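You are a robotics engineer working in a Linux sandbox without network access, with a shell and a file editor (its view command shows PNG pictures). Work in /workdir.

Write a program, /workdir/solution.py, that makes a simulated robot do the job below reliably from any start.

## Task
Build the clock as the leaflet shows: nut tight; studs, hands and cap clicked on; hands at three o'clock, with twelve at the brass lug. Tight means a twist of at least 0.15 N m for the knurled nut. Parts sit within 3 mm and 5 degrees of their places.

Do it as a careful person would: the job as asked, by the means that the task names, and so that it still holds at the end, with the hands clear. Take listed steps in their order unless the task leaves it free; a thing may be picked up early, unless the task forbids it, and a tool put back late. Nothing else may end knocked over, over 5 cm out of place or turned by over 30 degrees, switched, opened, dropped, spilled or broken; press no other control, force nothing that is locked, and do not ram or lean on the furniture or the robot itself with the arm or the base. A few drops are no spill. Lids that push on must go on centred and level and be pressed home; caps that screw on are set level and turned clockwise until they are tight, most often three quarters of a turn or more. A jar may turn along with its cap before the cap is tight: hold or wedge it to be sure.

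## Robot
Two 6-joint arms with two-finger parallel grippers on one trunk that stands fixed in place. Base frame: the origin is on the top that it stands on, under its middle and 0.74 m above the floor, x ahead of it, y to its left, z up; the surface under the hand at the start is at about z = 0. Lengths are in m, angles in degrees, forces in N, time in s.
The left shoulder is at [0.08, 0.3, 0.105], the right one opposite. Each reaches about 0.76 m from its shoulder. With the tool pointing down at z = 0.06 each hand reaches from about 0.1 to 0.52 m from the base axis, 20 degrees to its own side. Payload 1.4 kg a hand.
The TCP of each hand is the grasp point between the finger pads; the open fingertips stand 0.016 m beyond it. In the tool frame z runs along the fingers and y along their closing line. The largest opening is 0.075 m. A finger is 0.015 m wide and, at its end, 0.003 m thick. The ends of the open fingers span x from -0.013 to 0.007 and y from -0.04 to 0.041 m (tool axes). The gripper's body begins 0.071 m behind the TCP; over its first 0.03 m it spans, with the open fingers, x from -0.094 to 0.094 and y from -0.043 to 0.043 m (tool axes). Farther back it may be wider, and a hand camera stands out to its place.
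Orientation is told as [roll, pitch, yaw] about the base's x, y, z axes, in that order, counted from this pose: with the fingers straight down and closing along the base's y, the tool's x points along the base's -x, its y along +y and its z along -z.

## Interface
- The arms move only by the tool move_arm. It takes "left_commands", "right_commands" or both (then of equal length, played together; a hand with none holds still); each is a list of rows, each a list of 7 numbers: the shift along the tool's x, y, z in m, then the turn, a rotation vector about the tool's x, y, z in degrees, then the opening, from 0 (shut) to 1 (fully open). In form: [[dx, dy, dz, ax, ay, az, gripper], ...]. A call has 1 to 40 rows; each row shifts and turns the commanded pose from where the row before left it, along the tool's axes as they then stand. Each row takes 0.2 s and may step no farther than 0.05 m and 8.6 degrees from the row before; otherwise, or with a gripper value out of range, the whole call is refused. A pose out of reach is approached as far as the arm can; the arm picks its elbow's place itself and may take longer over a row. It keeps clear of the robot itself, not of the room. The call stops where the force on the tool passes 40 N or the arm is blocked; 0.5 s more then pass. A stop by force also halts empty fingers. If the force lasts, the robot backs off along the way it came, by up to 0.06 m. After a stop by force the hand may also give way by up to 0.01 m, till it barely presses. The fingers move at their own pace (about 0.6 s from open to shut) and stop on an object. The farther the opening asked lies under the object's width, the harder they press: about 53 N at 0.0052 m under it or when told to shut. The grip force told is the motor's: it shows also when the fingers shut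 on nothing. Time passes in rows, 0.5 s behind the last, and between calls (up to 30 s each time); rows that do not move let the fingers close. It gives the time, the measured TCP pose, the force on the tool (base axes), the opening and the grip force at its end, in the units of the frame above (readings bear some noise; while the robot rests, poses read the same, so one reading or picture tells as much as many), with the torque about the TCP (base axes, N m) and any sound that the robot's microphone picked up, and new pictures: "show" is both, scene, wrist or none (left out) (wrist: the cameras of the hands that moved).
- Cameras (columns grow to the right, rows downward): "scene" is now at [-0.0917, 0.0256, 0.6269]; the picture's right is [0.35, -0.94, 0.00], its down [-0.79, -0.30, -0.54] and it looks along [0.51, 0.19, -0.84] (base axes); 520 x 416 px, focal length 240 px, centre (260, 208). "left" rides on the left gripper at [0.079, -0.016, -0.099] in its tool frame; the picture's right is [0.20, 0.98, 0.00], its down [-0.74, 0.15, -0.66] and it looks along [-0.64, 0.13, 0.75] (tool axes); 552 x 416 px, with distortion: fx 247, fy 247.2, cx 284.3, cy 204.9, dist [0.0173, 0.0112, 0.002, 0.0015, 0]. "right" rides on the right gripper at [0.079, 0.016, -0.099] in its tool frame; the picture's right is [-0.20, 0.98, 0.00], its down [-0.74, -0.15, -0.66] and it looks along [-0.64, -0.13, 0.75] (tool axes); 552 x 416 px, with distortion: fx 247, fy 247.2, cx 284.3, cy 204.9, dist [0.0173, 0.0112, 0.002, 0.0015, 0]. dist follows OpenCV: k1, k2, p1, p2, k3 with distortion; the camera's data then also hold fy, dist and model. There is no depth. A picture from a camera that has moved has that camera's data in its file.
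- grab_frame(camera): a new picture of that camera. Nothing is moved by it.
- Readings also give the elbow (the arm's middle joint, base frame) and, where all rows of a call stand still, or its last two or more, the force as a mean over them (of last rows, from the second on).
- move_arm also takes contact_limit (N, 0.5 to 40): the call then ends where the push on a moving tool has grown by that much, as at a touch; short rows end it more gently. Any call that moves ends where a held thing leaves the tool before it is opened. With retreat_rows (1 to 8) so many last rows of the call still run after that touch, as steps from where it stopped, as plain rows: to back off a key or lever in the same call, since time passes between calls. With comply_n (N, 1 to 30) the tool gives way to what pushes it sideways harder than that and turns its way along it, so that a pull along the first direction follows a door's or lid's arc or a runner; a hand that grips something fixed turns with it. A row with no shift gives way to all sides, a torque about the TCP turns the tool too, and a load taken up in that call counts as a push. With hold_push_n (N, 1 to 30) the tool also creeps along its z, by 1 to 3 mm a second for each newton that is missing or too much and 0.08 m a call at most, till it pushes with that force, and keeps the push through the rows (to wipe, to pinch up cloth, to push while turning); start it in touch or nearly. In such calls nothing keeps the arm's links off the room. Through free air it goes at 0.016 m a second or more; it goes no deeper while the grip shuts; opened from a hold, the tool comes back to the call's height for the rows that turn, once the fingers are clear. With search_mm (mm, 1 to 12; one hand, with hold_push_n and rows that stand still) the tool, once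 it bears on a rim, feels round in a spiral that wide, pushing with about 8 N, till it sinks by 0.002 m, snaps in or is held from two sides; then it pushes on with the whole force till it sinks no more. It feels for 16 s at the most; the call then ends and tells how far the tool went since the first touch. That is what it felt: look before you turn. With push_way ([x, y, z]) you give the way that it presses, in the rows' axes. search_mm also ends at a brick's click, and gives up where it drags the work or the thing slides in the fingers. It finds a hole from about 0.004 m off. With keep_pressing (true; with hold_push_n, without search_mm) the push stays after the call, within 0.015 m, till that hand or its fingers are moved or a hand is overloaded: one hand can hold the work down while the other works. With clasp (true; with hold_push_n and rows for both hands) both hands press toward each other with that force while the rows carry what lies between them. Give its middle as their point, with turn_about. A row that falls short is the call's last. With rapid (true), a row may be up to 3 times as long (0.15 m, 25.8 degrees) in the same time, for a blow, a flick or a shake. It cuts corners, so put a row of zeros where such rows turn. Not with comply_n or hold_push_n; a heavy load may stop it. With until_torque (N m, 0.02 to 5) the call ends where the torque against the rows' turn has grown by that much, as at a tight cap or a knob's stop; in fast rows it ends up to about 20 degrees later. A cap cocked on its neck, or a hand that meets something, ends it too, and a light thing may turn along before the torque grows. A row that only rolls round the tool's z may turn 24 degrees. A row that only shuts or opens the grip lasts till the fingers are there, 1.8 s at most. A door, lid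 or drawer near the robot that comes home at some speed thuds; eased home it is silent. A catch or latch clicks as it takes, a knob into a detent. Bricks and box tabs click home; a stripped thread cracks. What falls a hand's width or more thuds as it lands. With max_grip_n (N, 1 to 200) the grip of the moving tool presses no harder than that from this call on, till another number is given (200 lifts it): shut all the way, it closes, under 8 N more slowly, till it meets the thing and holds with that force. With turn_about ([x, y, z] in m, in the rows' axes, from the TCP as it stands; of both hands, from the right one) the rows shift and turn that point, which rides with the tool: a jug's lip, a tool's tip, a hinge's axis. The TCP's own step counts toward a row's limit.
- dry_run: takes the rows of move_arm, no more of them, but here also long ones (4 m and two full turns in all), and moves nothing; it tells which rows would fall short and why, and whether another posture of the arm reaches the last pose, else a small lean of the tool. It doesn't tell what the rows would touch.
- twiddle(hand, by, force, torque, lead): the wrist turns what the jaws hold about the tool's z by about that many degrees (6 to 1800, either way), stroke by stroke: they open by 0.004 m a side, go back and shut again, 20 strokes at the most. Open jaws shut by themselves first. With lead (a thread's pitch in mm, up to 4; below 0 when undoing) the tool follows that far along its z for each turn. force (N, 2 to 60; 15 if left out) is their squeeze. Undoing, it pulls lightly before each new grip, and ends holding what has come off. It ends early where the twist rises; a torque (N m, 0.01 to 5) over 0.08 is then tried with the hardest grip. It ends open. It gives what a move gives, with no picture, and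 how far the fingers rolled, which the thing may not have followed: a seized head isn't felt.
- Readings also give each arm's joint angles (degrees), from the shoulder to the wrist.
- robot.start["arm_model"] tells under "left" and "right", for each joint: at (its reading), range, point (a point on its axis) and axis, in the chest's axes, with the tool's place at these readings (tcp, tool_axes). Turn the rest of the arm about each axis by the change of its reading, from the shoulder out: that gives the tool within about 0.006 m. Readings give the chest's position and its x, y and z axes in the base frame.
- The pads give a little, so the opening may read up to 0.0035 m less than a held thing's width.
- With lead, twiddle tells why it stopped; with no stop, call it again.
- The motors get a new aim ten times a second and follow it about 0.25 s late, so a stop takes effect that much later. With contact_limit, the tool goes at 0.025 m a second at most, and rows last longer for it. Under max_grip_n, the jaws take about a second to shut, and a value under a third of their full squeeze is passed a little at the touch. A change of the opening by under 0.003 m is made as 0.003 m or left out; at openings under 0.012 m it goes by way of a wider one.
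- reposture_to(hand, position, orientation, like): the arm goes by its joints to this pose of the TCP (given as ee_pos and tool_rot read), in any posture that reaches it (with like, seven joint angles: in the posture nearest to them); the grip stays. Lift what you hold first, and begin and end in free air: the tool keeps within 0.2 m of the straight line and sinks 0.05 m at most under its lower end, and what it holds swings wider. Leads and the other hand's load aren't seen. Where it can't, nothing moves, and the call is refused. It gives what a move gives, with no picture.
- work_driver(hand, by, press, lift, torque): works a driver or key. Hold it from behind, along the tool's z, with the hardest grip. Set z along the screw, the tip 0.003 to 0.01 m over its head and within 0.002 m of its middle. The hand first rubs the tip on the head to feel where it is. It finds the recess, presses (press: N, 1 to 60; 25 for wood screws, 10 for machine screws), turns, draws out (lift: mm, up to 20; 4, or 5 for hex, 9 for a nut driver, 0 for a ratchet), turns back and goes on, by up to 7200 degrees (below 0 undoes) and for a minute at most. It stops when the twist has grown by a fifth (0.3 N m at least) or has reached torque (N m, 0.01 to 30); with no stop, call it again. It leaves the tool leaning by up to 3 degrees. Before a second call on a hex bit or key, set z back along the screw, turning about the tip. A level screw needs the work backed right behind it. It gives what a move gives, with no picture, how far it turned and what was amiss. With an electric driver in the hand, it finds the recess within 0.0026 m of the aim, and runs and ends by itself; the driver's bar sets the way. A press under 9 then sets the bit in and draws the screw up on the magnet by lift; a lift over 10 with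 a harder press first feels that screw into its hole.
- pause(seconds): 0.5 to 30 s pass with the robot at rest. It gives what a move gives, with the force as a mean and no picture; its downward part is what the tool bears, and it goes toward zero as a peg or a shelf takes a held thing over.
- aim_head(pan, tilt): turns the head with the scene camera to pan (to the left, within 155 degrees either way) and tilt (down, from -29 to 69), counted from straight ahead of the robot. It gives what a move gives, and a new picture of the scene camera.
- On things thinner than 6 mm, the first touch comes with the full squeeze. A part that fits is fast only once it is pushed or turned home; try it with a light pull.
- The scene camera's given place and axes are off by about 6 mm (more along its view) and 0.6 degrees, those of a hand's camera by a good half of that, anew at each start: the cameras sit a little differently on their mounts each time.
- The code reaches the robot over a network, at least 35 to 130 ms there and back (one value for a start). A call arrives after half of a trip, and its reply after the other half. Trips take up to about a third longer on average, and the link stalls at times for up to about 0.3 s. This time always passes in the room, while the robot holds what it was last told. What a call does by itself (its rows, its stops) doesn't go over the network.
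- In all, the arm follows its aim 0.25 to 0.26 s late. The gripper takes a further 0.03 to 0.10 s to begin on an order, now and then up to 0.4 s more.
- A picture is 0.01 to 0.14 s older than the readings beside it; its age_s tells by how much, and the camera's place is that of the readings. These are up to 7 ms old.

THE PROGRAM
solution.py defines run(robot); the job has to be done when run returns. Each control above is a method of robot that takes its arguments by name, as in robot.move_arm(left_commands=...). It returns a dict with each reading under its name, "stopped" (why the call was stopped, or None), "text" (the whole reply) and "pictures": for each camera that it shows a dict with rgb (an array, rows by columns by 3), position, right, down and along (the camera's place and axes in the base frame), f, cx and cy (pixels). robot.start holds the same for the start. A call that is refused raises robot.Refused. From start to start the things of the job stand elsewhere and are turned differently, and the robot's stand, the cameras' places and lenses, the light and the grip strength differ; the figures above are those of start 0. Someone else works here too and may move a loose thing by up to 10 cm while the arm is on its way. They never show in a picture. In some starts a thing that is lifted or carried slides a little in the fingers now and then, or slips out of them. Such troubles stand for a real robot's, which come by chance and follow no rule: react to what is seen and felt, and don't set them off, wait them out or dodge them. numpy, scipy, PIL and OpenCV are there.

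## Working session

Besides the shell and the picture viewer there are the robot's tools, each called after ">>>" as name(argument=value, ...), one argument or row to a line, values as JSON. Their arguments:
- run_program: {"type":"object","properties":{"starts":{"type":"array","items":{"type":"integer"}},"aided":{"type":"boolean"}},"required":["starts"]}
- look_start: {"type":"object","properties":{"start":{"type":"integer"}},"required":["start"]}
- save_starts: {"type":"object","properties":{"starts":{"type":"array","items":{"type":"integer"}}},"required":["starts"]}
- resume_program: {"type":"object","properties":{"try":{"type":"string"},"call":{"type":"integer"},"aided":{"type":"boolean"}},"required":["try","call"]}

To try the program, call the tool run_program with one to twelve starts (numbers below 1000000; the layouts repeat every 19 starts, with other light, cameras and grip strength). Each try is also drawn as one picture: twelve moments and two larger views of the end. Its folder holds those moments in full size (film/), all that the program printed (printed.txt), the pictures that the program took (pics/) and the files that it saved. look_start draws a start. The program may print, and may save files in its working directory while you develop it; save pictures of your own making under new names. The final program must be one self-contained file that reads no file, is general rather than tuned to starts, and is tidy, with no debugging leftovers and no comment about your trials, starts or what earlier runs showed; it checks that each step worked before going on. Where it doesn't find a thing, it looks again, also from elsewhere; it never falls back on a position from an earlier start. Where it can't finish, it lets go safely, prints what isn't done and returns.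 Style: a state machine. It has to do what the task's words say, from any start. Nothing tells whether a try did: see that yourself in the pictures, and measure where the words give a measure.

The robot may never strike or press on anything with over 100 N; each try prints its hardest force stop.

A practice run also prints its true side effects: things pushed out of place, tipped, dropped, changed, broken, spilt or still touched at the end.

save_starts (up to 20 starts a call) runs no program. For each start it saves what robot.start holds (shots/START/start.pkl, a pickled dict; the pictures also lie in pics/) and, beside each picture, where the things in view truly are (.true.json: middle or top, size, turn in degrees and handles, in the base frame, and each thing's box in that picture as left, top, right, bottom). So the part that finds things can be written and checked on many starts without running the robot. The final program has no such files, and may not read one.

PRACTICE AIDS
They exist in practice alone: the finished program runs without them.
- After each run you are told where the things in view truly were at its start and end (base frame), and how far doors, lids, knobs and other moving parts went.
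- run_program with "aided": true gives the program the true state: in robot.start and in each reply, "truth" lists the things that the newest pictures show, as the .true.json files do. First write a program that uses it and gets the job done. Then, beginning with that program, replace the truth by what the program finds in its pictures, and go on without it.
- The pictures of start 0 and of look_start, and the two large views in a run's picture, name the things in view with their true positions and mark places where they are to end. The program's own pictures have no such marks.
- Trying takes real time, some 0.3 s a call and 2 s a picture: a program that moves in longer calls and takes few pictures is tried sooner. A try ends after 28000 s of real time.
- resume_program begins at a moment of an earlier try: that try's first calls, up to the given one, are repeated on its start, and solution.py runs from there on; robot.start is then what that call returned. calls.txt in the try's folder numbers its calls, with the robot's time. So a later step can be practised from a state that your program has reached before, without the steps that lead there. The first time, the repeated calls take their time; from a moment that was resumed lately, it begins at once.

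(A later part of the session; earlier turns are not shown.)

```bash
cd /workdir && cat src/e_bench.py
```

```text
# ---------------------------------------------------------------- the work bench: keeping clear, and getting about

POSTS = {**{name: [(0, 0, part.width / 2, 11)] for name, part in PARTS.items()},
         'case': [(0, 0, 73, RIM + 1), (95, 0, 30, 9)] + [(x, y, 5, PIN_TOP + 1) for x, y in PINS],
         'board': [(0, 0, 88, 8)] + [(x, y, 30, 8) for x in (-66, 66) for y in (-58, 58)]
         + [(*part.stock[:2, 3] / MM, 5, 24) for part in PARTS.values() if part.stock is not None],
         'movement': [(-4, 0, 43, 17), (0, 0, 6, 54)], 'face': [(0, 0, 86, 9)], 'washer': [(0, 0, 14, 4)],
         'hour hand': [(x, 0, 8, 7) for x in range(0, 37, 12)], 'minute hand': [(x, 0, 8, 7) for x in range(0, 61, 12)],
         'stand': [(0, 0, 44, STAND_TOP + 1)], 'leaflet': []}
"""Upright cylinders (x, y, radius, top) round each thing."""
GRIP_ROOM = 16 * MM
LAYING_DIP, LAYING_HEIGHT = 9 * DEG, 49 * MM


class Bench:
    """Both arms, and the places of the things on the table."""

    def __init__(self, robot):
        self.robot = robot
        self.left, self.right = Arm(robot, 'left'), Arm(robot, 'right')
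        self.places = {}
        self.fitted = []

    @property
    def case(self):
        return self.places['case']

    def other(self, arm):
        return self.right if arm is self.left else self.left

    def things(self):
        return {**self.places, **{name: self.case @ PARTS[name].seat for name in self.fitted}}

    def posts(self, without=()):
        """Upright cylinders (x, y, radius, top) round the things on the table."""
        return np.array([(*carry(pose, (x * MM, y * MM, 0))[:2], radius * MM, pose[2, 3] + top * MM)
                         for name, pose in self.things().items() if name not in without
                         for x, y, radius, top in POSTS[name]]).reshape(-1, 4)

    def ground(self, point):
        """The height of the flat top under a point."""
        if 'face' in self.fitted and norm((point - self.case[:3, 3])[:2]) < 0.085:
            return FACE_TOP * MM
        x, y, _ = carry(inverse(self.places['board']), point)
        return BOARD_TOP * MM if abs(x) < 0.09 and abs(y) < 0.0815 else 0.0

    def headroom(self, arm, joints):
        """How far the hand and forearm keep from what is tall: the leaflet, the wall and the robot itself."""
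        hand, forearm, upper = arm.hull(joints)
        moving = np.vstack([hand, forearm[:4]])
        trunk = np.array([(0, 0, 0.05, 1), (*arm.pivots[0, :2], 0.065, 0.15),
                          (*self.other(arm).pivots[0, :2], 0.08, 0.2)])
        gaps = [post_gaps(moving, trunk), ball_gaps(hand, upper[1:]), (moving[:, 1] - moving[:, 3] + 0.43).min()]
        if 'leaflet' in self.places:
            x, y, z = carry(inverse(self.places['leaflet']), moving[:, :3]).T
            outside = np.maximum.reduce([0.34 * z - 0.94 * x, abs(y) - 0.21, z - 0.265])
            spare = np.array([12] * 4 + [40] * 2 + [12] * 2 + [40] * 5) * MM
            gaps.append((outside - moving[:, 3] - spare).min())
        return min(gaps)

    def clearance(self, arm, joints, without=()):
        """The same, with the table, the things on it, and the other kit that lies beyond the face's stand."""
        hand = arm.hull(joints).hand
        floor = np.clip(hand[:, 1] + hand[:, 3] - self.places['stand'][1, 3] - 0.095, 0, 0.032)
        return min(self.headroom(arm, joints), post_gaps(hand, self.posts(without)),
                   (hand[:, 2] - hand[:, 3] - floor)[1:].min())

    def ease(self, arm, tools, without=()):
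        """How much room the arm has at these poses, in mm from things or degrees from its joints' limits."""
        least = 15.0
        for tool in tools:
            joints = arm.posture(tool)
            if arm.leeway(joints) < 3 * DEG or arm.has_declined(tool):
                return -1.0
            least = min(least, 2 * (arm.leeway(joints) / DEG - 3), self.clearance(arm, joints, without) / MM - 2)
        return least

    def aloft(self, arm, tool, height=0.0):
        """A posture with the fingertips at least this high above their place in a pose, leaning out if it is far."""
        tip = tip_of(tool)
        for lean in np.arange(0, 51, 5) * DEG:
            joints = arm.posture(shift(z=max(0, height - tip[2])) @ leaning(tool, arm.bearing(tip), lean))
            if arm.leeway(joints) > 2.5 * DEG:
                return joints
        return None

    def travel(self, arm, tool, hang=0.0):
        """Go to a pose: high enough over what lies on the way, and drawing the arm in to pass what is tall."""
        goal = self.aloft(arm, tool)
        if goal is None:
            raise Setback('the %s hand cannot reach the place' % arm.side)
        way = np.array([tip_of(arm.tool_at(joints)) for joints in np.linspace(arm.joints, goal, 14)])
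        posts = self.posts()
        near = (np.linalg.norm(way[:, None, :2] - posts[:, :2], axis=2) < posts[:, 2] + 0.07).any(0)
        height = posts[near, 3].max(initial=0.03) + hang + 0.016
        first, last = (joints if raised is None else raised for joints, raised in
                       ((arm.joints, self.aloft(arm, arm.tool, height)), (goal, self.aloft(arm, tool, height))))

        def room(via):
            stops = [first, *via, last]
            return min(0, *(self.headroom(arm, joints)
                            for leg in zip(stops, stops[1:]) for joints in np.linspace(*leg, 12)))

        inward = [arm.drawn_in(first), arm.drawn_in(last)]
        via = max(([], inward[:1], inward[1:], inward), key=lambda via: round(room(via), 3))
        log('travel', arm.side, 'via', len(via), 'room', room(via) / MM, 'height', height / MM)
        stops = [first] * int(way[0, 2] < height - 0.004) + via + [last] * int(way[-1, 2] < height - 0.004)
        arm.swing(*stops, goal)

    def park(self, arm):
        yaw, reach = (70 * DEG, 0.25) if arm is self.left else (-5 * DEG, 0.22)
        goal = upright(arm.pivots[0] * [1, 1, 0] + reach * level(yaw) + 0.13 * UP, yaw)
        if norm(arm.tool[:3, 3] - goal[:3, 3]) > 0.03:
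            self.travel(arm, goal)

    def viewpoint(self, arm, point, height, turned=0.0, back=0.0):
        """A pose to look at a point from, the camera turned about it from the arm's bearing; or None."""
        for extra, short in product(np.array([0, 30, -30, 60, -60, 90, -90, 120, -120]) * DEG, (0, 0.04)):
            yaw = arm.bearing(point) + turned + extra
            tool = upright((*(point[:2] - (back + short) * level(yaw)[:2]), height), yaw)
            joints = self.aloft(arm, tool)
            if joints is not None and self.clearance(arm, joints) > 0.004 and not arm.has_declined(tool):
                return tool
        return None

    def view(self, arm, point, height, turned, back):
        """A picture of a point from such a viewpoint, or None where the arm cannot get there."""
        tool = self.viewpoint(arm, point, height, turned, back)
        if tool is None:
            return None
        self.park(self.other(arm))
        arm.set_grip(FULL_OPENING, wait=False)
        with suppress(OutOfReach):
            self.travel(arm, tool)
        return arm.look()

    # -- planning

    def grasps(self, arm, name, place, lean=0.0):
        """Tool poses in the frame of a part by which the arm can take it from this place; the movement's spindle."""
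        hold, possible = (21, self.reaches) if name == 'movement' else (PARTS[name].hold, self.can_take)
        for yaw in (0, np.pi) if name in HANDS else arm.bearing(place[:3, 3]) + ROLLS - heading(place):
            grasp = upright((0, 0, hold * MM), yaw, lean)
            if possible(arm, name, place @ grasp):
                yield grasp

    def reaches(self, arm, name, tool):
        return self.ease(arm, [tool, shift(z=0.03) @ tool], [name]) > 1

    def can_take(self, arm, name, tool):
        """Whether the arm reaches a pose, with room for its open fingers right down to the ground."""
        fingers = [(finger.corners[:, None] + finger.corners).reshape(-1, 3) / 2
                   for finger in fingertips(PARTS[name].width * MM + GRIP_ROOM)]
        points = carry(tool, np.vstack(fingers))
        points[:, 2] += self.ground(tip_of(tool)) + 5 * MM - points[:, 2].min()
        return (post_gaps(np.c_[points, np.zeros(len(points))], self.posts([name])) > 3 * MM
                and self.reaches(arm, name, tool))

    def fitting_grasp(self, name, place):
        """The grasp by which the left hand can take a part from this place to its seat, or None."""
        if name not in POINTED:
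            return next(self.grasps(self.left, name, place), None)
        grasp = upright((-4 * MM * (name == 'movement'), 0, PARTS[name].hold * MM), 0)
        return grasp if self.can_take(self.left, name, place @ grasp) else None

    def free_spots(self, name):
        """Places on the table within reach of both hands, the freest first."""
        grid = np.array(list(product(np.arange(0.12, 0.45, 0.005), np.arange(-0.2, 0.2, 0.005), [0])))
        posts = self.posts([name])
        room = (np.linalg.norm(grid[:, None, :2] - posts[:, :2], axis=2) - posts[:, 2]).min(1)
        reach = np.maximum(*(np.linalg.norm((grid - arm.pivots[0])[:, :2], axis=1) - most
                             for arm, most in ((self.left, 0.41), (self.right, 0.44))))
        merit = np.minimum(room, 0.075) + 0.15 * np.minimum(np.linalg.norm(grid, axis=1), 0.25) - (reach > 0)
        for _ in range(4):
            spot = grid[merit.argmax()]
            merit[np.linalg.norm(grid - spot, axis=1) < 0.025] = -1
            yield spot

    def handover_place(self, arm, name, grasp):
        """Where the arm can put a part down so that the left hand can take it on to its seat, or None."""
        posts = self.posts([name])
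        outline = np.vstack([solid.corners for solid in PARTS[name].model])
        for spot in self.free_spots(name):
            for roll in ROLLS:
                place = frame(spot) @ turn(z=arm.bearing(spot) + roll - heading(grasp @ frame(axes=TOOL_DOWN)))
                if (post_gaps(np.c_[carry(place, outline), np.zeros(len(outline))], posts) > 0.012
                        and self.can_take(arm, name, place @ grasp) and self.fitting_grasp(name, place) is not None):
                    return place
        return None

    def plan_pick(self, name):
        """The arm and grasp to take a part with, and where to put it down if it cannot go straight to its seat."""
        place = self.places[name]
        if name in LIES and tilt(place) > 45 * DEG:
            return self.plan_righting(name)
        grasp = self.fitting_grasp(name, place)
        if grasp is not None:
            return self.left, grasp, None
        for lean, arm in product(np.array([0, 10, -10, 20, -20, 28, 36, 45]) * DEG, (self.right, self.left)):
            for grasp in self.grasps(arm, name, place, lean):
                handover = self.handover_place(arm, name, grasp)
                if handover is not None:
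                    return arm, grasp, handover
        if name in HANDS and place[2, 3] < self.ground(place[:3, 3]) + 5 * MM:
            return self.plan_by_blade(name)
        raise Setback('the %s lies out of reach' % name)

    def plan_by_blade(self, name):
        """The same for a hand whose hub is not to be got at."""
        for skew, lean, along, yaw, arm in product((0, 20, -20, 36, -36), (0, 12, -12, 24, 36), BLADES[name][1],
                                                   (0, 180), (self.left, self.right)):
            grasp = upright((along * MM, 0, 1.8 * MM), (yaw + skew) * DEG, lean * DEG)
            if self.can_take(arm, name, self.places[name] @ grasp):
                handover = self.handover_place(arm, name, squared(grasp))
                if handover is not None:
                    log('by blade', arm.side, skew, lean, along, yaw)
                    return arm, grasp, handover
        raise Setback('the %s lies out of reach' % name)

    def plan_righting(self, name):
        """The same for a toppled part. Taken with the fingers leaning back from its top and put down with them
        leaning forward, it tips over toward upright. Where it lies badly for that, it is first moved as it lies."""
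        def possible(arm, tool, lean):
            return self.can_take(arm, name, tool) and self.headroom(arm, arm.posture(tool)) > 0.07 * np.sin(abs(lean))

        place = self.places[name]
        middle, top = carry(place, middle_of(name)), np.arctan2(place[1, 2], place[0, 2])
        inverted = tilt(place) > 160 * DEG
        tipping = [(-32, 45, 0)] if inverted else [(-25, 35, 0), (-15, 40, 0)]
        moving = [(lean, lean, across) for lean in (0, 12, -12, 24) for across in (0, 90, -90, 180)]
        for (lean, final, across), arm in product(np.radians(tipping + moving), (self.left, self.right)):
            for yaw in arm.bearing(middle) + ROLLS if inverted else [top + across]:
                tool = upright(middle, yaw, lean) @ shift(z=3 * MM)
                for spot, roll in product(self.free_spots(name), ROLLS) if possible(arm, tool, lean) else ():
                    put = upright(spot + 10 * MM * UP, arm.bearing(spot) + roll + across, final) @ shift(z=3 * MM)
                    if possible(arm, put, final):
                        log('righting', arm.side, lean / DEG, final / DEG, across / DEG, yaw / DEG, spot / MM, roll / DEG)
                        return arm, inverse(place) @ tool, put @ inverse(tool) @ place
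        raise Setback('the %s has toppled where no hand gets at it' % name)

    def plan_face(self, attempt):
        """How to carry the face by its rim: the arm, its side, its yaw and dip there, and its yaw at the case.
        Every second attempt comes from another side, where there is one."""
        face, plans = self.places['face'], []
        turned = wrap(heading(self.case) - heading(face), np.pi / 2)
        for arm, side, yaw in product((self.right, self.left), (1, -1), np.arange(-120, 141, 3) * DEG):
            laying = rim_pinch(self.case @ shift(z=LAYING_HEIGHT + 0.012), yaw + turned, LAYING_DIP, side)
            room = self.ease(arm, [laying, laying @ shift(z=-0.03), shift(z=0.045) @ laying], ['case', 'face'])
            for dip in np.array([14, 19, 24, 28, 33, 38]) * DEG if room > 0 else ():
                pinch = rim_pinch(face, yaw, dip, side)
                raised, before = rim_raised(face, yaw, dip, side), pinch @ shift(z=-0.035)
                tools = [pinch, before, raised, shift(z=0.07) @ before, shift(z=0.06) @ raised]
                ease = min(room, self.ease(arm, tools, ['face', 'stand']))
                if ease > 0:
                    plans.append((dip / DEG - ease, (arm, side, yaw, dip, yaw + turned)))
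        log('face plans', [(round(c), p[0].side, p[1], *np.degrees(p[2:]).round().astype(int).tolist()) for c, p in sorted(plans, key=lambda plan: plan[0])[:4]])
        if not plans:
            raise Setback('no hand can carry the face to the case')
        distinct = []
        for _, plan in sorted(plans, key=lambda each: each[0]):
            if all(plan[:2] != other[:2] or abs(plan[2] - other[2]) > 14 * DEG for other in distinct):
                distinct.append(plan)
        return distinct[attempt // 2 % len(distinct)]

    def plan_push(self, tips, yaw):
        """An arm, and its poses with the back of a finger at these points, facing along yaw."""
        for lean, arm, side in product(np.arange(0, 41, 8) * DEG, (self.left, self.right), (1, -1)):
            tools = [leaning(upright(tip, yaw + side * np.pi / 2), arm.bearing(tip), lean) for tip in tips]
            if self.ease(arm, tools, ['face', 'case']) > 0:
                return arm, tools
        raise Setback('no hand gets to the rim of the face')

    def watching(self, arm, point):
        """A pose from which the arm can watch the other one work at a point."""
        busy = np.vstack(self.other(arm).hull(self.other(arm).joints))
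        for back, turned in product((0.04, 0.07, 0.1), ROLLS[:7]):
            yaw = arm.bearing(point) + turned
            tool = upright(point - back * level(yaw) + 0.145 * UP, yaw)
            joints = self.aloft(arm, tool)
            if (joints is not None and self.clearance(arm, joints) > 0.004
                    and ball_gaps(np.vstack(arm.hull(joints)), busy) > 0.025):
                return tool
        raise Setback('the %s hand has no room to watch' % arm.side)
```

```bash
cd /workdir && cat src/f_rig.py
```

```text
# ---------------------------------------------------------------- the bench as the cameras see it

UNSURE = np.array([10, 10, 6, 2, 2, 3]) * POSE_UNITS
KNOWN = np.array([5, 5, 3, 0.8, 0.8, 2]) * POSE_UNITS
LYING = np.array([8, 8, 0.3, 0.1, 0.1, 6]) * POSE_UNITS
FALLEN = np.array([10, 10, 10, 12, 12, 6]) * POSE_UNITS
SLID = np.array([4, 0.7, 4, 0.05, 0.05, 0.05]) * POSE_UNITS
SLID_AND_TURNED = np.array([4, 0.7, 4, 0.5, 6, 1.5]) * POSE_UNITS
STEADY = 0.2 * POSE_UNITS
SHIFTED = np.array([1, 1, 0.01, 0.01, 0.01, 0.01]) * POSE_UNITS
STOCKED_BOARD = BOARD + [solid for name in HANDS for solid in placed(PARTS[name].model, PARTS[name].stock)]


def fit_face(picture, guess, spread, reach, span=8):
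    """The face: first its disc, then the turn at which its four holes show."""
    disc = fit_model(picture, FACE[:1] + FACE[5:], guess, spread, reach)
    holes = recognise(picture, untraced(FACE[:1]) + FACE[1:5], turnings(disc.pose, 2, span), SHIFTED, 2)
    fit = fit_model(picture, FACE, frame(disc.pose[:3, 3], holes.pose[:3, :3]), spread)
    log('face', disc.quality, holes.quality, fit.quality, pp(fit.pose), near('face', fit.pose))
    return fit._replace(quality=min(fit.quality, 2 * holes.quality))


def fit_movement(picture, guess):
    """The movement: flat on the table, unless it fits much better at some height or tilt."""
    flat = recognise(picture, MOVEMENT, turnings(guess, 10), LYING * 2, 40)
    guesses = [shift(z=height * MM) @ each for height in (8, 20) for each in turnings(guess, 10)]
    fallen = fit_model(picture, MOVEMENT, recognise(picture, MOVEMENT, guesses, FALLEN, 40, 'floor').pose, FALLEN,
                       ground='floor')
    log('movement', flat.quality, fallen.quality, pp(fallen.pose))
    askew = fallen.quality > flat.quality + 0.1 and (tilt(fallen.pose) > 5 * DEG or fallen.pose[2, 3] > 6 * MM)
    return fallen if askew else flat._replace(pose=levelled(flat.pose))


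def fit_before(picture, model, guess, spread, reach, scenery):
    """Fit a model that stands out against other solids, which are given in the base frame."""
    return fit_model(picture, untraced(placed(scenery, inverse(guess))) + model, guess, spread, reach)


class Rig(Bench):
    """Finds things, and learns from them how the arms' readings are off."""

    def __init__(self, robot):
        super().__init__(robot)
        self.calibration = Calibration([self.left, self.right])
        self.fingers_seen = set()

    def scan(self, pan):
        """Likely places of the large things, by the head camera."""
        for arm in (self.left, self.right):
            self.park(arm)
        picture = Picture(self.robot.aim_head(pan=pan, tilt=58)['pictures']['scene'])
        for arm in (self.left, self.right):
            picture.cover += [ball[:3] + ball[3] * block(-1, 1, -1, 1, -1, 1) / MM
                              for ball in chain(*arm.hull(arm.joints))]
            picture.cover.append(arm.pivots[0] * [1, 1, 0] + block(-60, 55, -110, 110, 0, 30))
        picture.cover.append(np.vstack([cylinder(55, 0, 20), block(-200, 0, -45, 45, 0, 1)]))
        found = {name: find_outline(picture, *how) for name, how in OUTLINES.items()}
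        log('scan', {name: [(round(score, 2), *(pose[:2, 3] / MM).round().tolist()) for score, pose in some[:2]] for name, some in found.items()})
        return {name: [pose @ at(0, 0, STAND_TOP * (name == 'face')) for score, pose in some if score > 0.2]
                for name, some in found.items()}

    def see_fingers(self, arm, picture):
        cover, picture.cover = picture.cover, picture.cover[:-2]
        fit = fit_model(picture, fingertips(arm.opening), arm.tool, [4, 4, 4, 0.05, 0.05, 0.05] * POSE_UNITS, reach=16)
        picture.cover = cover
        log('fingers', arm.side, fit.quality, difference(arm.tool, fit.pose)[:3] / MM)
        if fit.quality > 0.75 and self.calibration.saw_fingers(arm, picture, fit):
            self.fingers_seen.add(arm.side)

    def see_mark(self, arm, picture, name, fit):
        """Take in a fit of the case or the board."""
        log('mark', arm.side, name, fit.quality, difference(self.places[name], fit.pose) / POSE_UNITS)
        if fit.quality < 0.55:
            return False
        taken = self.calibration.saw_mark(arm, name, picture, fit)
        self.places.update({mark: self.calibration.mark(mark) for mark in self.calibration.marks})
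        log('   taken', taken, pp(self.places[name]), near(name, self.places[name]))
        return taken

    def walk_round(self, arm, name, views):
        """Pictures of the case or the board from several sides. They also show where the fingers are."""
        pictures = []
        for turned, height, back in views:
            picture = self.view(arm, self.places[name][:3, 3], height, turned * DEG, back)
            if picture is not None:
                self.see_fingers(arm, picture)
                pictures.append(picture)
        return pictures

    def identify(self, arm, name, pictures):
        """Find out which way round the case or the board lies, by the picture that shows it best."""
        guess, model = self.places[name], CASE if name == 'case' else STOCKED_BOARD
        guesses = turnings(guess, 5) if name == 'case' else [each for quarter in turnings(guess, 90)
                                                             for each in turnings(quarter, 3, 6)]
        fits = [recognise(arm.locate(picture), model, guesses, UNSURE, 45) for picture in pictures]
        log('identify', name, [(round(fit.quality, 2), round(heading(fit.pose) / DEG)) for fit in fits], near(name, guess))
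        best = max(fits, key=lambda fit: fit.quality, default=None)
        if best is None or best.quality < 0.65:
            raise Setback('the %s is not to be made out' % name)
        self.calibration.add_mark(name, best.pose)
        self.places[name] = self.calibration.mark(name)

    def study(self, arm, name, pictures):
        """Learn from pictures of the case or the board; tells in how many of them it was seen."""
        seen = 0
        for picture in pictures:
            fit = fit_model(arm.locate(picture), CASE if name == 'case' else BOARD, self.places[name], UNSURE, 30)
            seen += self.see_mark(arm, picture, name, fit)
        return seen

    def scenery(self):
        """What may lie behind a part in a picture, in the base frame."""
        return placed(BOARD, self.places['board']) + placed(clock(self.fitted), self.case)

    def see_board(self, picture):
        """The board's pose by this picture, or None."""
        fit = fit_model(picture, BOARD, self.places['board'], UNSURE, 30)
        log('board', fit.quality, fit.count, difference(self.places['board'], fit.pose) / POSE_UNITS)
        return fit.pose if fit.quality > 0.75 else None

    def see_part(self, picture, name, guess, reach, least=0.42):
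        """Where a part lies that is expected at a pose, or None."""
        scenery = placed(self.scenery(), frame((guess - self.places.get(name, guess))[:3, 3]))
        fit = fit_before(picture, placed(PARTS[name].model, inverse(levelled(guess)) @ guess), levelled(guess), LYING,
                         reach, scenery)
        log('see', name, fit.quality, fit.count, difference(guess, fit.pose) / POSE_UNITS, near(name, fit.pose))
        if fit.quality < least or fit.count < 8:
            return None
        turned = heading(fit.pose) - heading(guess) if name in POINTED else 0.0
        return frame((*fit.pose[:2, 3], guess[2, 3])) @ turn(z=turned) @ frame(axes=guess[:3, :3])

    def views(self, point, height, turns=(0,), back=0.01):
        """Pictures of a place from these sides, each by the nearer hand that can show it."""
        arms = sorted((self.left, self.right), key=lambda arm: norm(point - arm.pivots[0]) + 0.1 * (arm is self.right))
        for turned in turns:
            for arm in arms:
                picture = self.view(arm, point, height, turned * DEG, back)
                if picture is not None:
                    yield picture
                    break

    def see_on_peg(self, name):
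        """The pose of a part that still sits on its peg, or None."""
        stock = self.places['board'] @ PARTS[name].stock
        for picture in self.views(stock[:3, 3], 0.075):
            board = self.see_board(picture)
            peg = stock if board is None else levelled(board @ PARTS[name].stock)
            place = self.see_part(picture, name, peg, 14, 0.55)
            log('on peg', name, board is not None, None if place is None else (place - peg)[:2, 3] / MM)
            if place is not None and norm((place - peg)[:2, 3]) < (9 if board is None else 5) * MM:
                return frame(stock[:3, 3], place[:3, :3])
        return None

    def spot(self, picture, name, around, radius):
        """Where a picture shows the colour and outline of a small part, away from the other things; best first."""
        posts = self.posts([name])
        found = [(score, pose) for ground in np.array([0, BOARD_TOP, FACE_TOP]) * MM
                 for score, pose in find_part(picture, name, ground, around, radius)
                 if score > 0.33 and self.ground(pose[:3, 3]) == ground
                 and post_gaps(np.r_[pose[:2, 3], ground, 0] + MM * np.array([(0, 0, 2, 0), (0, 0, 12, 3)]), posts) > 0]
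        log('spot', name, [(round(score, 2), *(pose[:3, 3] / MM).round().tolist()) for score, pose in found], near(name, frame(around)))
        return [pose for _, pose in sorted(found, key=lambda each: -each[0])]

    def confirm(self, name, guess):
        """The place of a small part by a close look at where it seems to lie, or None."""
        for picture in self.views(guess[:3, 3], guess[2, 3] + 0.06):
            for closer in self.spot(picture, name, guess[:3, 3], 0.02)[:1]:
                place = self.see_part(picture, name, closer, 8, 0.57 if name in HANDS else 0.42)
                if place is not None and coverage(picture, PARTS[name].model, place) > 0.45:
                    return place
        return None

    def search(self, name, around):
        """Where a small part lies, by views of the place where it was last and then of the whole bench; or None."""
        bench = [(x, y, 0) for y in (0, 0.2, -0.2, 0.4) for x in (0.22, 0.42)] + [(0.07, 0.13, 0), (0.07, -0.13, 0)]
        for point, turns in [(around * [1, 1, 0], (0, 75, -75)), *((np.array(each), (0,)) for each in bench)]:
            for picture in self.views(point, 0.13, turns):
                for guess in self.spot(picture, name, point, 0.15)[:2]:
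                    place = self.confirm(name, guess)
                    if place is not None:
                        return place
        return None

    def see_lie(self, name):
        """The pose of a part that may have toppled, by which of its lies best explains views from three sides."""
        place, (bore, tips) = self.places[name], LIES[name]
        point, scenery = place[:3, 3], self.scenery()
        lies = [place] + [toppled(name, point, yaw * DEG, tip * DEG)
                          for tip in tips for yaw in range(0, 360 if tip < 180 else 1, 15)]
        scores = np.zeros(len(lies))
        for picture in self.views(point, point[2] + 0.06, (0, 100, -100), 0.05):
            scores[0] += 2
            for i, pose in enumerate(lies):
                model, ray = PARTS[name].model, picture.pose[:3, 3] - point
                if bore and pose[:3, 2] @ ray < -0.2 * norm(ray):
                    model = model + [Solid(sheet(ring(bore), 0), 'dark')]
                model = placed(model, frame(-point) @ pose)
                found = fit_before(picture, model, frame(point), SHIFTED * 8, 10, scenery).pose
                scores[i] += support(picture, untraced(placed(scenery, inverse(found))) + model, found)
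        log('lie', name, round(tilt(lies[scores.argmax()]) / DEG), {t: round(max(s for s, p in zip(scores, lies) if abs(tilt(p) / DEG - t) < 3)) for t in (0, *tips)}, near(name, place))
        return lies[scores.argmax()]

    def see_clock(self, picture, hidden=()):
        """The case's pose by a picture of it and all that is on it, partly behind solids given in the base frame."""
        model = clock(self.fitted) + untraced(placed(hidden, inverse(self.case)))
        fit = fit_model(picture, model, self.case, KNOWN, 10)
        log('clock', fit.quality, difference(self.case, fit.pose) / POSE_UNITS, near('case', fit.pose))
        if fit.quality < 0.5:
            raise Setback('the clock is not to be seen where it stood')
        return fit

    def see_seated(self, picture, name):
        """How a part on the clock is shifted and turned from its seat; None if the picture does not show it there."""
        part = PARTS[name]
        others = [each for each in self.fitted if each != name]
        case = self.see_clock(picture, placed(part.model, self.case @ part.seat)).pose
        seat = case @ part.seat
        fit = max((fit_before(picture, part.model, guess, LYING, 8, placed(clock(others), case))
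                   for guess in (turnings(seat, 8, 40) if name in HANDS else [seat])), key=lambda each: each.quality)
        covered = fit.quality - 0.15 if name in POINTED else coverage(picture, part.model, seat)
        log('inspect', name, fit.quality, covered, difference(seat, fit.pose) / POSE_UNITS, near(name, fit.pose))
        if covered < 0.45:
            return None
        return difference(seat, fit.pose) * (fit.quality > 0.6)

    def follow_case(self, picture, fit):
        self.calibration.loosen('case')
        self.see_mark(self.left, picture, 'case', fit)

    def seat_by_picture(self, picture, name, case, hidden):
        """A part's seat in the case's frame, moved to where the spindle or the pin shows."""
        seat = PARTS[name].seat
        if name == 'movement':
            return seat
        model = [solid._replace(traced=solid.traced and np.abs(solid.corners - seat[:3, 3])[:, :2].max() < 0.013
                                and solid.paint != 'hole') for solid in clock(self.fitted)]
        fit = fit_model(picture, model + untraced(placed(hidden, inverse(case))), case, SHIFTED)
        log('seat', fit.quality, fit.count, difference(case, fit.pose)[:2] / MM)
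        sound = fit.quality > 0.65 and norm(difference(case, fit.pose)[:2]) < MM
        return inverse(case) @ fit.pose @ seat if sound else seat
```

```bash
cd /workdir && sed -n 1,330p src/g_job.py
```

```text
# ---------------------------------------------------------------- the job

PANS = (10, -15, 35)


class State(Enum):
    SURVEY = auto()
    CALIBRATE = auto()
    CHOOSE = auto()
    FIND = auto()
    SEARCH = auto()
    EXAMINE = auto()
    PICK = auto()
    HAND_OVER = auto()
    SET_ON = auto()
    LET_GO = auto()
    TIGHTEN = auto()
    POINT_HAND = auto()
    SNAP = auto()
    PRESS = auto()
    LIFT_FACE = auto()
    LAY_FACE = auto()
    CHECK_FACE = auto()
    NUDGE_FACE = auto()
    INSPECT = auto()
    RECOVER = auto()
    GIVE_UP = auto()
    FINISH = auto()
    END = auto()


def spiral(pitch, count):
    """Evenly spread places round a middle, the nearest first."""
    index = np.arange(count)
    return pitch * 0.55 * np.sqrt(index)[:, None] * np.c_[np.cos(2.4 * index), np.sin(2.4 * index)]


class Job:
    """The state machine. Each state is a method that returns the next state, or raises a Setback."""

    def __init__(self, robot):
        self.robot, self.rig = robot, Rig(robot)
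        self.likely = {}
        self.name = None
        self.arm = self.rig.left
        self.held = None
        self.width = 0.0
        self.whereabouts = None
        self.target = None
        self.setbacks = []

    @property
    def part(self):
        return PARTS[self.name]

    @property
    def righting(self):
        return self.target is not None and tilt(self.target) > 10 * DEG

    def run(self, state=State.SURVEY):
        while state is not State.END:
            log_state(self, state)
            try:
                state = getattr(self, state.name.lower())()
            except (Setback, self.robot.Refused) as setback:
                log('SETBACK', self.name, setback)
                print('Setback: %s.' % setback)
                self.setbacks.append(str(setback))
                state = {State.GIVE_UP: State.FINISH, State.FINISH: State.END}.get(state, State.RECOVER)
        missing = [name for name in PARTS if name not in self.rig.fitted]
        if missing:
            print('Not fitted: %s.' % ', '.join(missing))
            print('What went wrong: %s.' % '; '.join(dict.fromkeys(self.setbacks)))
        else:
            print('The clock is built.')

    # -- getting to know the bench

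    def survey(self):
        for pan in PANS:
            self.likely = self.rig.scan(pan)
            if all(self.likely[name] for name in ('case', 'board', 'face', 'movement')):
                self.rig.places.update({name: poses[0] for name, poses in self.likely.items() if poses})
                self.rig.places['stand'] = self.rig.places['face'] @ at(0, 0, -STAND_TOP)
                return State.CALIBRATE
        raise Setback('the case, the board, the face and the movement are not all in sight')

    def calibrate(self):
        rig = self.rig
        views = [(0, 0.1, 0), (70, 0.08, 0.02), (-70, 0.08, 0.02), (0, 0.065, 0.02)]
        for arm, name in ((rig.left, 'case'), (rig.right, 'board')):
            pictures = rig.walk_round(arm, name, views)
            rig.identify(arm, name, pictures)
            if rig.study(arm, name, pictures) < 2:
                raise Setback('the views of the %s do not agree' % name)
        for arm, name in ((rig.right, 'case'), (rig.left, 'board')):
            rig.study(arm, name, rig.walk_round(arm, name, [(0, 0.1, 0.02)]))
            if arm.side not in rig.fingers_seen:
                raise Setback('the %s camera does not show the fingers' % arm.side)
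        rig.places.update({name: rig.places['board'] @ part.stock for name, part in PARTS.items()
                           if part.stock is not None})
        return State.CHOOSE

    def choose(self):
        self.name = next((name for name in PARTS if name not in self.rig.fitted), None)
        self.setbacks = []
        for arm in (self.rig.left, self.rig.right):
            arm.clicked, arm.declined = False, []
        if self.name is None:
            return State.FINISH
        return State.FIND if self.part.stock is None else State.PICK

    def find(self):
        rig = self.rig
        for guess in self.likely[self.name][:3]:
            for picture in rig.views(guess[:3, 3], 0.09):
                if self.name == 'face':
                    fit = fit_face(picture, frame(guess[:3, 3]), LYING * 2, 45, 45)
                else:
                    fit = fit_movement(picture, guess)
                log('find', self.name, fit.quality, pp(fit.pose), near(self.name, fit.pose))
                if fit.quality < 0.6:
                    continue
                if self.name == 'face':
                    rig.places['face'] = levelled(fit.pose)
                    return State.LIFT_FACE
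                self.arm, self.target, rig.places['movement'] = rig.left, rig.case @ self.part.seat, fit.pose
                off = difference(self.target, fit.pose)
                return State.INSPECT if norm(off[:3]) < 4 * MM and norm(off[3:]) < 4 * DEG else State.PICK
        raise Setback('the %s is not to be found' % self.name)

    def search(self):
        """Look for a small part that has gone astray: on its seat, on its peg, then all round."""
        rig, name = self.rig, self.name
        seat, stock = rig.case @ self.part.seat, rig.places['board'] @ self.part.stock
        rig.places.pop(name, None)
        if norm((self.whereabouts - seat[:3, 3])[:2]) < 0.05:
            if any(rig.see_seated(picture, name) is not None for picture in rig.views(seat[:3, 3], 0.1)):
                self.arm, self.target, self.width = rig.left, seat, self.part.width * MM
                return {'washer': State.INSPECT, 'nut': State.TIGHTEN}.get(name, State.PRESS)
        place = rig.see_on_peg(name) if norm((self.whereabouts - stock[:3, 3])[:2]) < 0.03 else None
        if place is None:
            place = rig.search(name, self.whereabouts)
        if place is None:
            raise Setback('the %s is not to be found' % name)
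        rig.places[name] = place
        return State.EXAMINE

    def examine(self):
        """After a mishap, see whether a part on the table or the board still stands upright."""
        place = self.rig.places[self.name]
        if self.setbacks and self.name in LIES and place[2, 3] < self.rig.ground(place[:3, 3]) + 2 * MM:
            self.rig.places[self.name] = self.rig.see_lie(self.name)
        return State.PICK

    # -- taking parts to the case

    def pick(self):
        rig, name, place = self.rig, self.name, self.rig.places[self.name]
        self.whereabouts, ground = place[:3, 3], rig.ground(place[:3, 3])
        arm, grasp, self.target = rig.plan_pick(name)
        by_spindle = name == 'movement' and self.target is not None
        self.arm, self.width = arm, (9.5 if by_spindle else self.part.width) * MM
        if abs(grasp[2, 1]) > 0.7:
            self.width = 2 * norm(middle_of(name)) + MM

        def see(picture, guess, reach):
            found = rig.see_part(picture, name, guess, reach)
            if found is None:
                raise Setback('the %s is not where it lay' % name)
            return found

        rig.park(rig.other(arm))
        arm.set_grip(self.width + GRIP_ROOM + 0.003 * (name == 'movement'), wait=False)
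        rig.travel(arm, shift(z=0.05 if name == 'movement' else 0.035) @ place @ grasp)
        picture = arm.look()
        board = rig.see_board(picture) if ground == BOARD_TOP * MM else None
        flat = levelled(place if board is None else board @ inverse(rig.places['board']) @ levelled(place))
        expected = flat @ inverse(levelled(place)) @ place
        place = see(picture, expected, 35 if board is None else 14)
        if norm((place - expected)[:2, 3]) > 0.02 or abs(difference(expected, place)[5]) > 10 * DEG:
            raise Setback('the %s has been moved' % name)
        if not arm.settle(shift(z=0.014) @ place @ grasp, 3 * MM):
            raise Setback('the fingers do not get over the %s' % name)
        ground += (place - rig.places[name])[2, 3]
        if not by_spindle and arm.touch(shift(z=ground + 0.004 - arm.lowest(place @ grasp)) @ place @ grasp, 0.024):
            log('  ground off', (arm.lowest(arm.tool) - ground) / MM)
            place = see(arm.look(), shift(z=arm.lowest(arm.tool) - ground + 0.5 * MM) @ place, 16)
            ground = arm.lowest(arm.tool)
        arm.lower(shift(z=max(0, ground - arm.lowest(place @ grasp))) @ place @ grasp, (4,))
        self.held = inverse(arm.tool) @ see(arm.look(), place, 6)
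        self.held[1, 3] = 0
        if name in HANDS and tip_of(grasp)[0] > 10 * MM:
            self.held, self.width = inverse(squared(grasp)), BLADES[name][0] * MM
        for squeeze in (GENTLE_SQUEEZE, FULL_SQUEEZE):
            arm.set_grip(0, squeeze=squeeze)
            log_arm(arm, 'grip')
            if not arm.holds(self.width):
                raise Setback('the fingers did not close on the %s' % name)
        gripped = rig.see_part(arm.look(), name, arm.tool @ self.held, 6, 0.8 if name == 'cap' else 0.6)
        if gripped is not None:
            self.held = inverse(arm.tool) @ gripped
        log('held', pp(self.held))
        del rig.places[name]
        arm.glide(shift(z=0.02) @ arm.tool, pace=0.008, rest=0)
        return State.SET_ON if self.target is None else State.HAND_OVER

    def check_grip(self):
        if not self.arm.holds(self.width):
            raise Setback('the %s has slipped out of the fingers' % self.name)

    def hang(self):
        """How far the held part reaches below the fingertips."""
        return max(0.0, tip_of(self.arm.tool)[2] - (self.arm.tool @ self.held)[2, 3])

    def release(self, width, rise=0.035):
        self.arm.glide(self.arm.tool, rest=0)
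        self.arm.set_grip(width)
        self.held = None
        self.arm.rise(rise)

    def put_down(self, place):
        arm, tool = self.arm, place @ inverse(self.held)
        tool = shift(z=max(0, -arm.lowest(tool))) @ tool
        self.rig.travel(arm, shift(z=0.014) @ tool, self.hang())
        arm.correct(shift(z=0.014) @ tool)
        self.check_grip()
        arm.touch(shift(z=0.002) @ tool, 0.022)
        log_arm(arm, 'put')
        self.release(arm.opening + 0.018, 0.045)

    def hand_over(self):
        self.put_down(self.target)
        self.whereabouts = self.target[:3, 3]
        if self.righting:
            raise Setback('the %s had toppled and has been turned over' % self.name)
        self.rig.places[self.name] = resting(self.name, self.target)
        return State.EXAMINE

    def sight(self):
        """Look at the held part and the clock together: the picture, the clock's fit, and whether the part slid."""
        self.check_grip()
        picture = self.arm.look()
        case = self.rig.see_clock(picture, placed(self.part.model, self.arm.tool @ self.held))
        return picture, case, self.check_hold(picture, placed(clock(self.rig.fitted), case.pose))

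    def check_hold(self, picture, scenery):
        """See whether the part has slid in the fingers, and if so, where to."""
        tool, model = self.arm.tool, placed(self.part.model, self.held)
        steady = fit_before(picture, model, tool, STEADY, 0, scenery)
        spread, turns = SLID, [(0, 0)]
        if self.name in POINTED:
            spread, turns = SLID_AND_TURNED, [(0, 0), (-7, 0), (7, 0)]
            if steady.quality < 0.7:
                turns += [(0, side * yaw) for yaw in (5, 10, 15, 20, 25) for side in (-1, 1)]
        fits = [fit_before(picture, model, tool @ turn(0, *np.radians(each)), spread, 12, scenery) for each in turns]
        fit = max(fits, key=lambda each: each.quality + 0.05 * (each is fits[0]))
        log('in hand', steady.quality, fit.quality, fit.count, difference(tool, fit.pose) / POSE_UNITS, near(self.name, fit.pose @ self.held))
        slid = fit.quality - steady.quality > np.clip(0.65 - steady.quality, 0.15, 0.4)
        if slid:
            log('  SLID')
            self.held = inverse(tool) @ fit.pose @ self.held
        return slid

    def pin_down(self, picture, ledge):
        """The part rests on a ledge: so it is where its line of sight meets that height."""
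        pose = self.arm.tool @ self.held
        ray = pose[:3, 3] - picture.pose[:3, 3]
        self.held = inverse(self.arm.tool) @ frame(ray * (ledge - self.height()) * MM / ray[2]) @ pose
        log('  held', pp(self.held))

    def above_seat(self, height, offset=(0, 0)):
        """The tool pose that holds the part this many mm above its seat."""
        return shift(*offset, height * MM) @ self.target @ inverse(self.held)

    def height(self):
        return ((self.arm.tool @ self.held)[2, 3] - self.target[2, 3]) / MM

    def aim_at(self, seat, share=1.0):
        """Move the target toward a seat as a picture has shown it."""
        turned = wrap(heading(seat) - heading(self.target)) if self.name in POINTED else 0.0
        self.target = frame(share * (seat - self.target)[:3, 3]) @ self.target @ turn(z=share * turned)

    def set_on(self):
        rig, arm, part = self.rig, self.arm, self.part
        self.target = rig.case @ part.seat
        if self.name not in POINTED:
            facing = heading(inverse(self.held) @ frame(axes=TOOL_DOWN))
            self.target = frame(self.target[:3, 3]) @ turn(z=arm.bearing(self.target[:3, 3]) - facing)
        rig.travel(arm, self.above_seat(part.ledges[0] + 17), self.hang())
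        self.whereabouts = self.target[:3, 3]
        picture, case, _ = self.sight()
        seat = rig.seat_by_picture(picture, self.name, case.pose, placed(part.model, arm.tool @ self.held))
        rig.follow_case(picture, case)
        self.aim_at(arm.camera_at(picture.joints, arm.errors) @ inverse(picture.pose) @ case.pose @ seat)
        if part.probe:
            self.probe(seat)
        self.thread_on(seat)
        return {'movement': State.LET_GO, 'washer': State.LET_GO, 'nut': State.TIGHTEN,
                'hour hand': State.POINT_HAND, 'minute hand': State.POINT_HAND}.get(self.name, State.SNAP)

    def probe(self, seat):
        """Rest the part beside its way in. Its height is then known, so that a picture tells just where it is."""
        arm, ledge = self.arm, self.part.ledges[0]
        for side in (1, -1):
            aside = side * self.part.probe * MM * arm.tool[:2, 1]
            arm.lower(self.above_seat(ledge + 6, aside), (3,), 1.2 * MM)
            if arm.touch(self.above_seat(ledge, aside), 0.014) and -1.5 < self.height() - ledge < 5.5:
                log('  probed', self.height() - ledge)
                picture, case, _ = self.sight()
                self.aim_at(case.pose @ seat)
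                return self.pin_down(picture, ledge)
            log('  PROBE MISSED', self.height() - ledge)
            arm.glide(self.above_seat(ledge + 9, aside), pace=0.005)
        raise Setback('the %s does not come to rest where it should' % self.name)

    def thread_on(self, seat):
        """Lower the part past its ledges. Where it catches, aim better, and at where the way in is likeliest now."""
        ledges, aim, gain = list(self.part.ledges), np.zeros(2), 0.7
        spots = spiral(0.3 * MM, 400)
        odds = (1 + (np.linalg.norm(spots, axis=1) / (0.9 * MM)) ** 2) ** -2
        for _ in range(14 if self.part.probe else 30):
            spot = spots[odds.argmax()]
            while self.passes(ledges[0], aim + spot):
                del ledges[0]
                if not ledges:
                    return
            miss = (self.arm.tool @ self.held - self.target)[:2, 3] - spot
```

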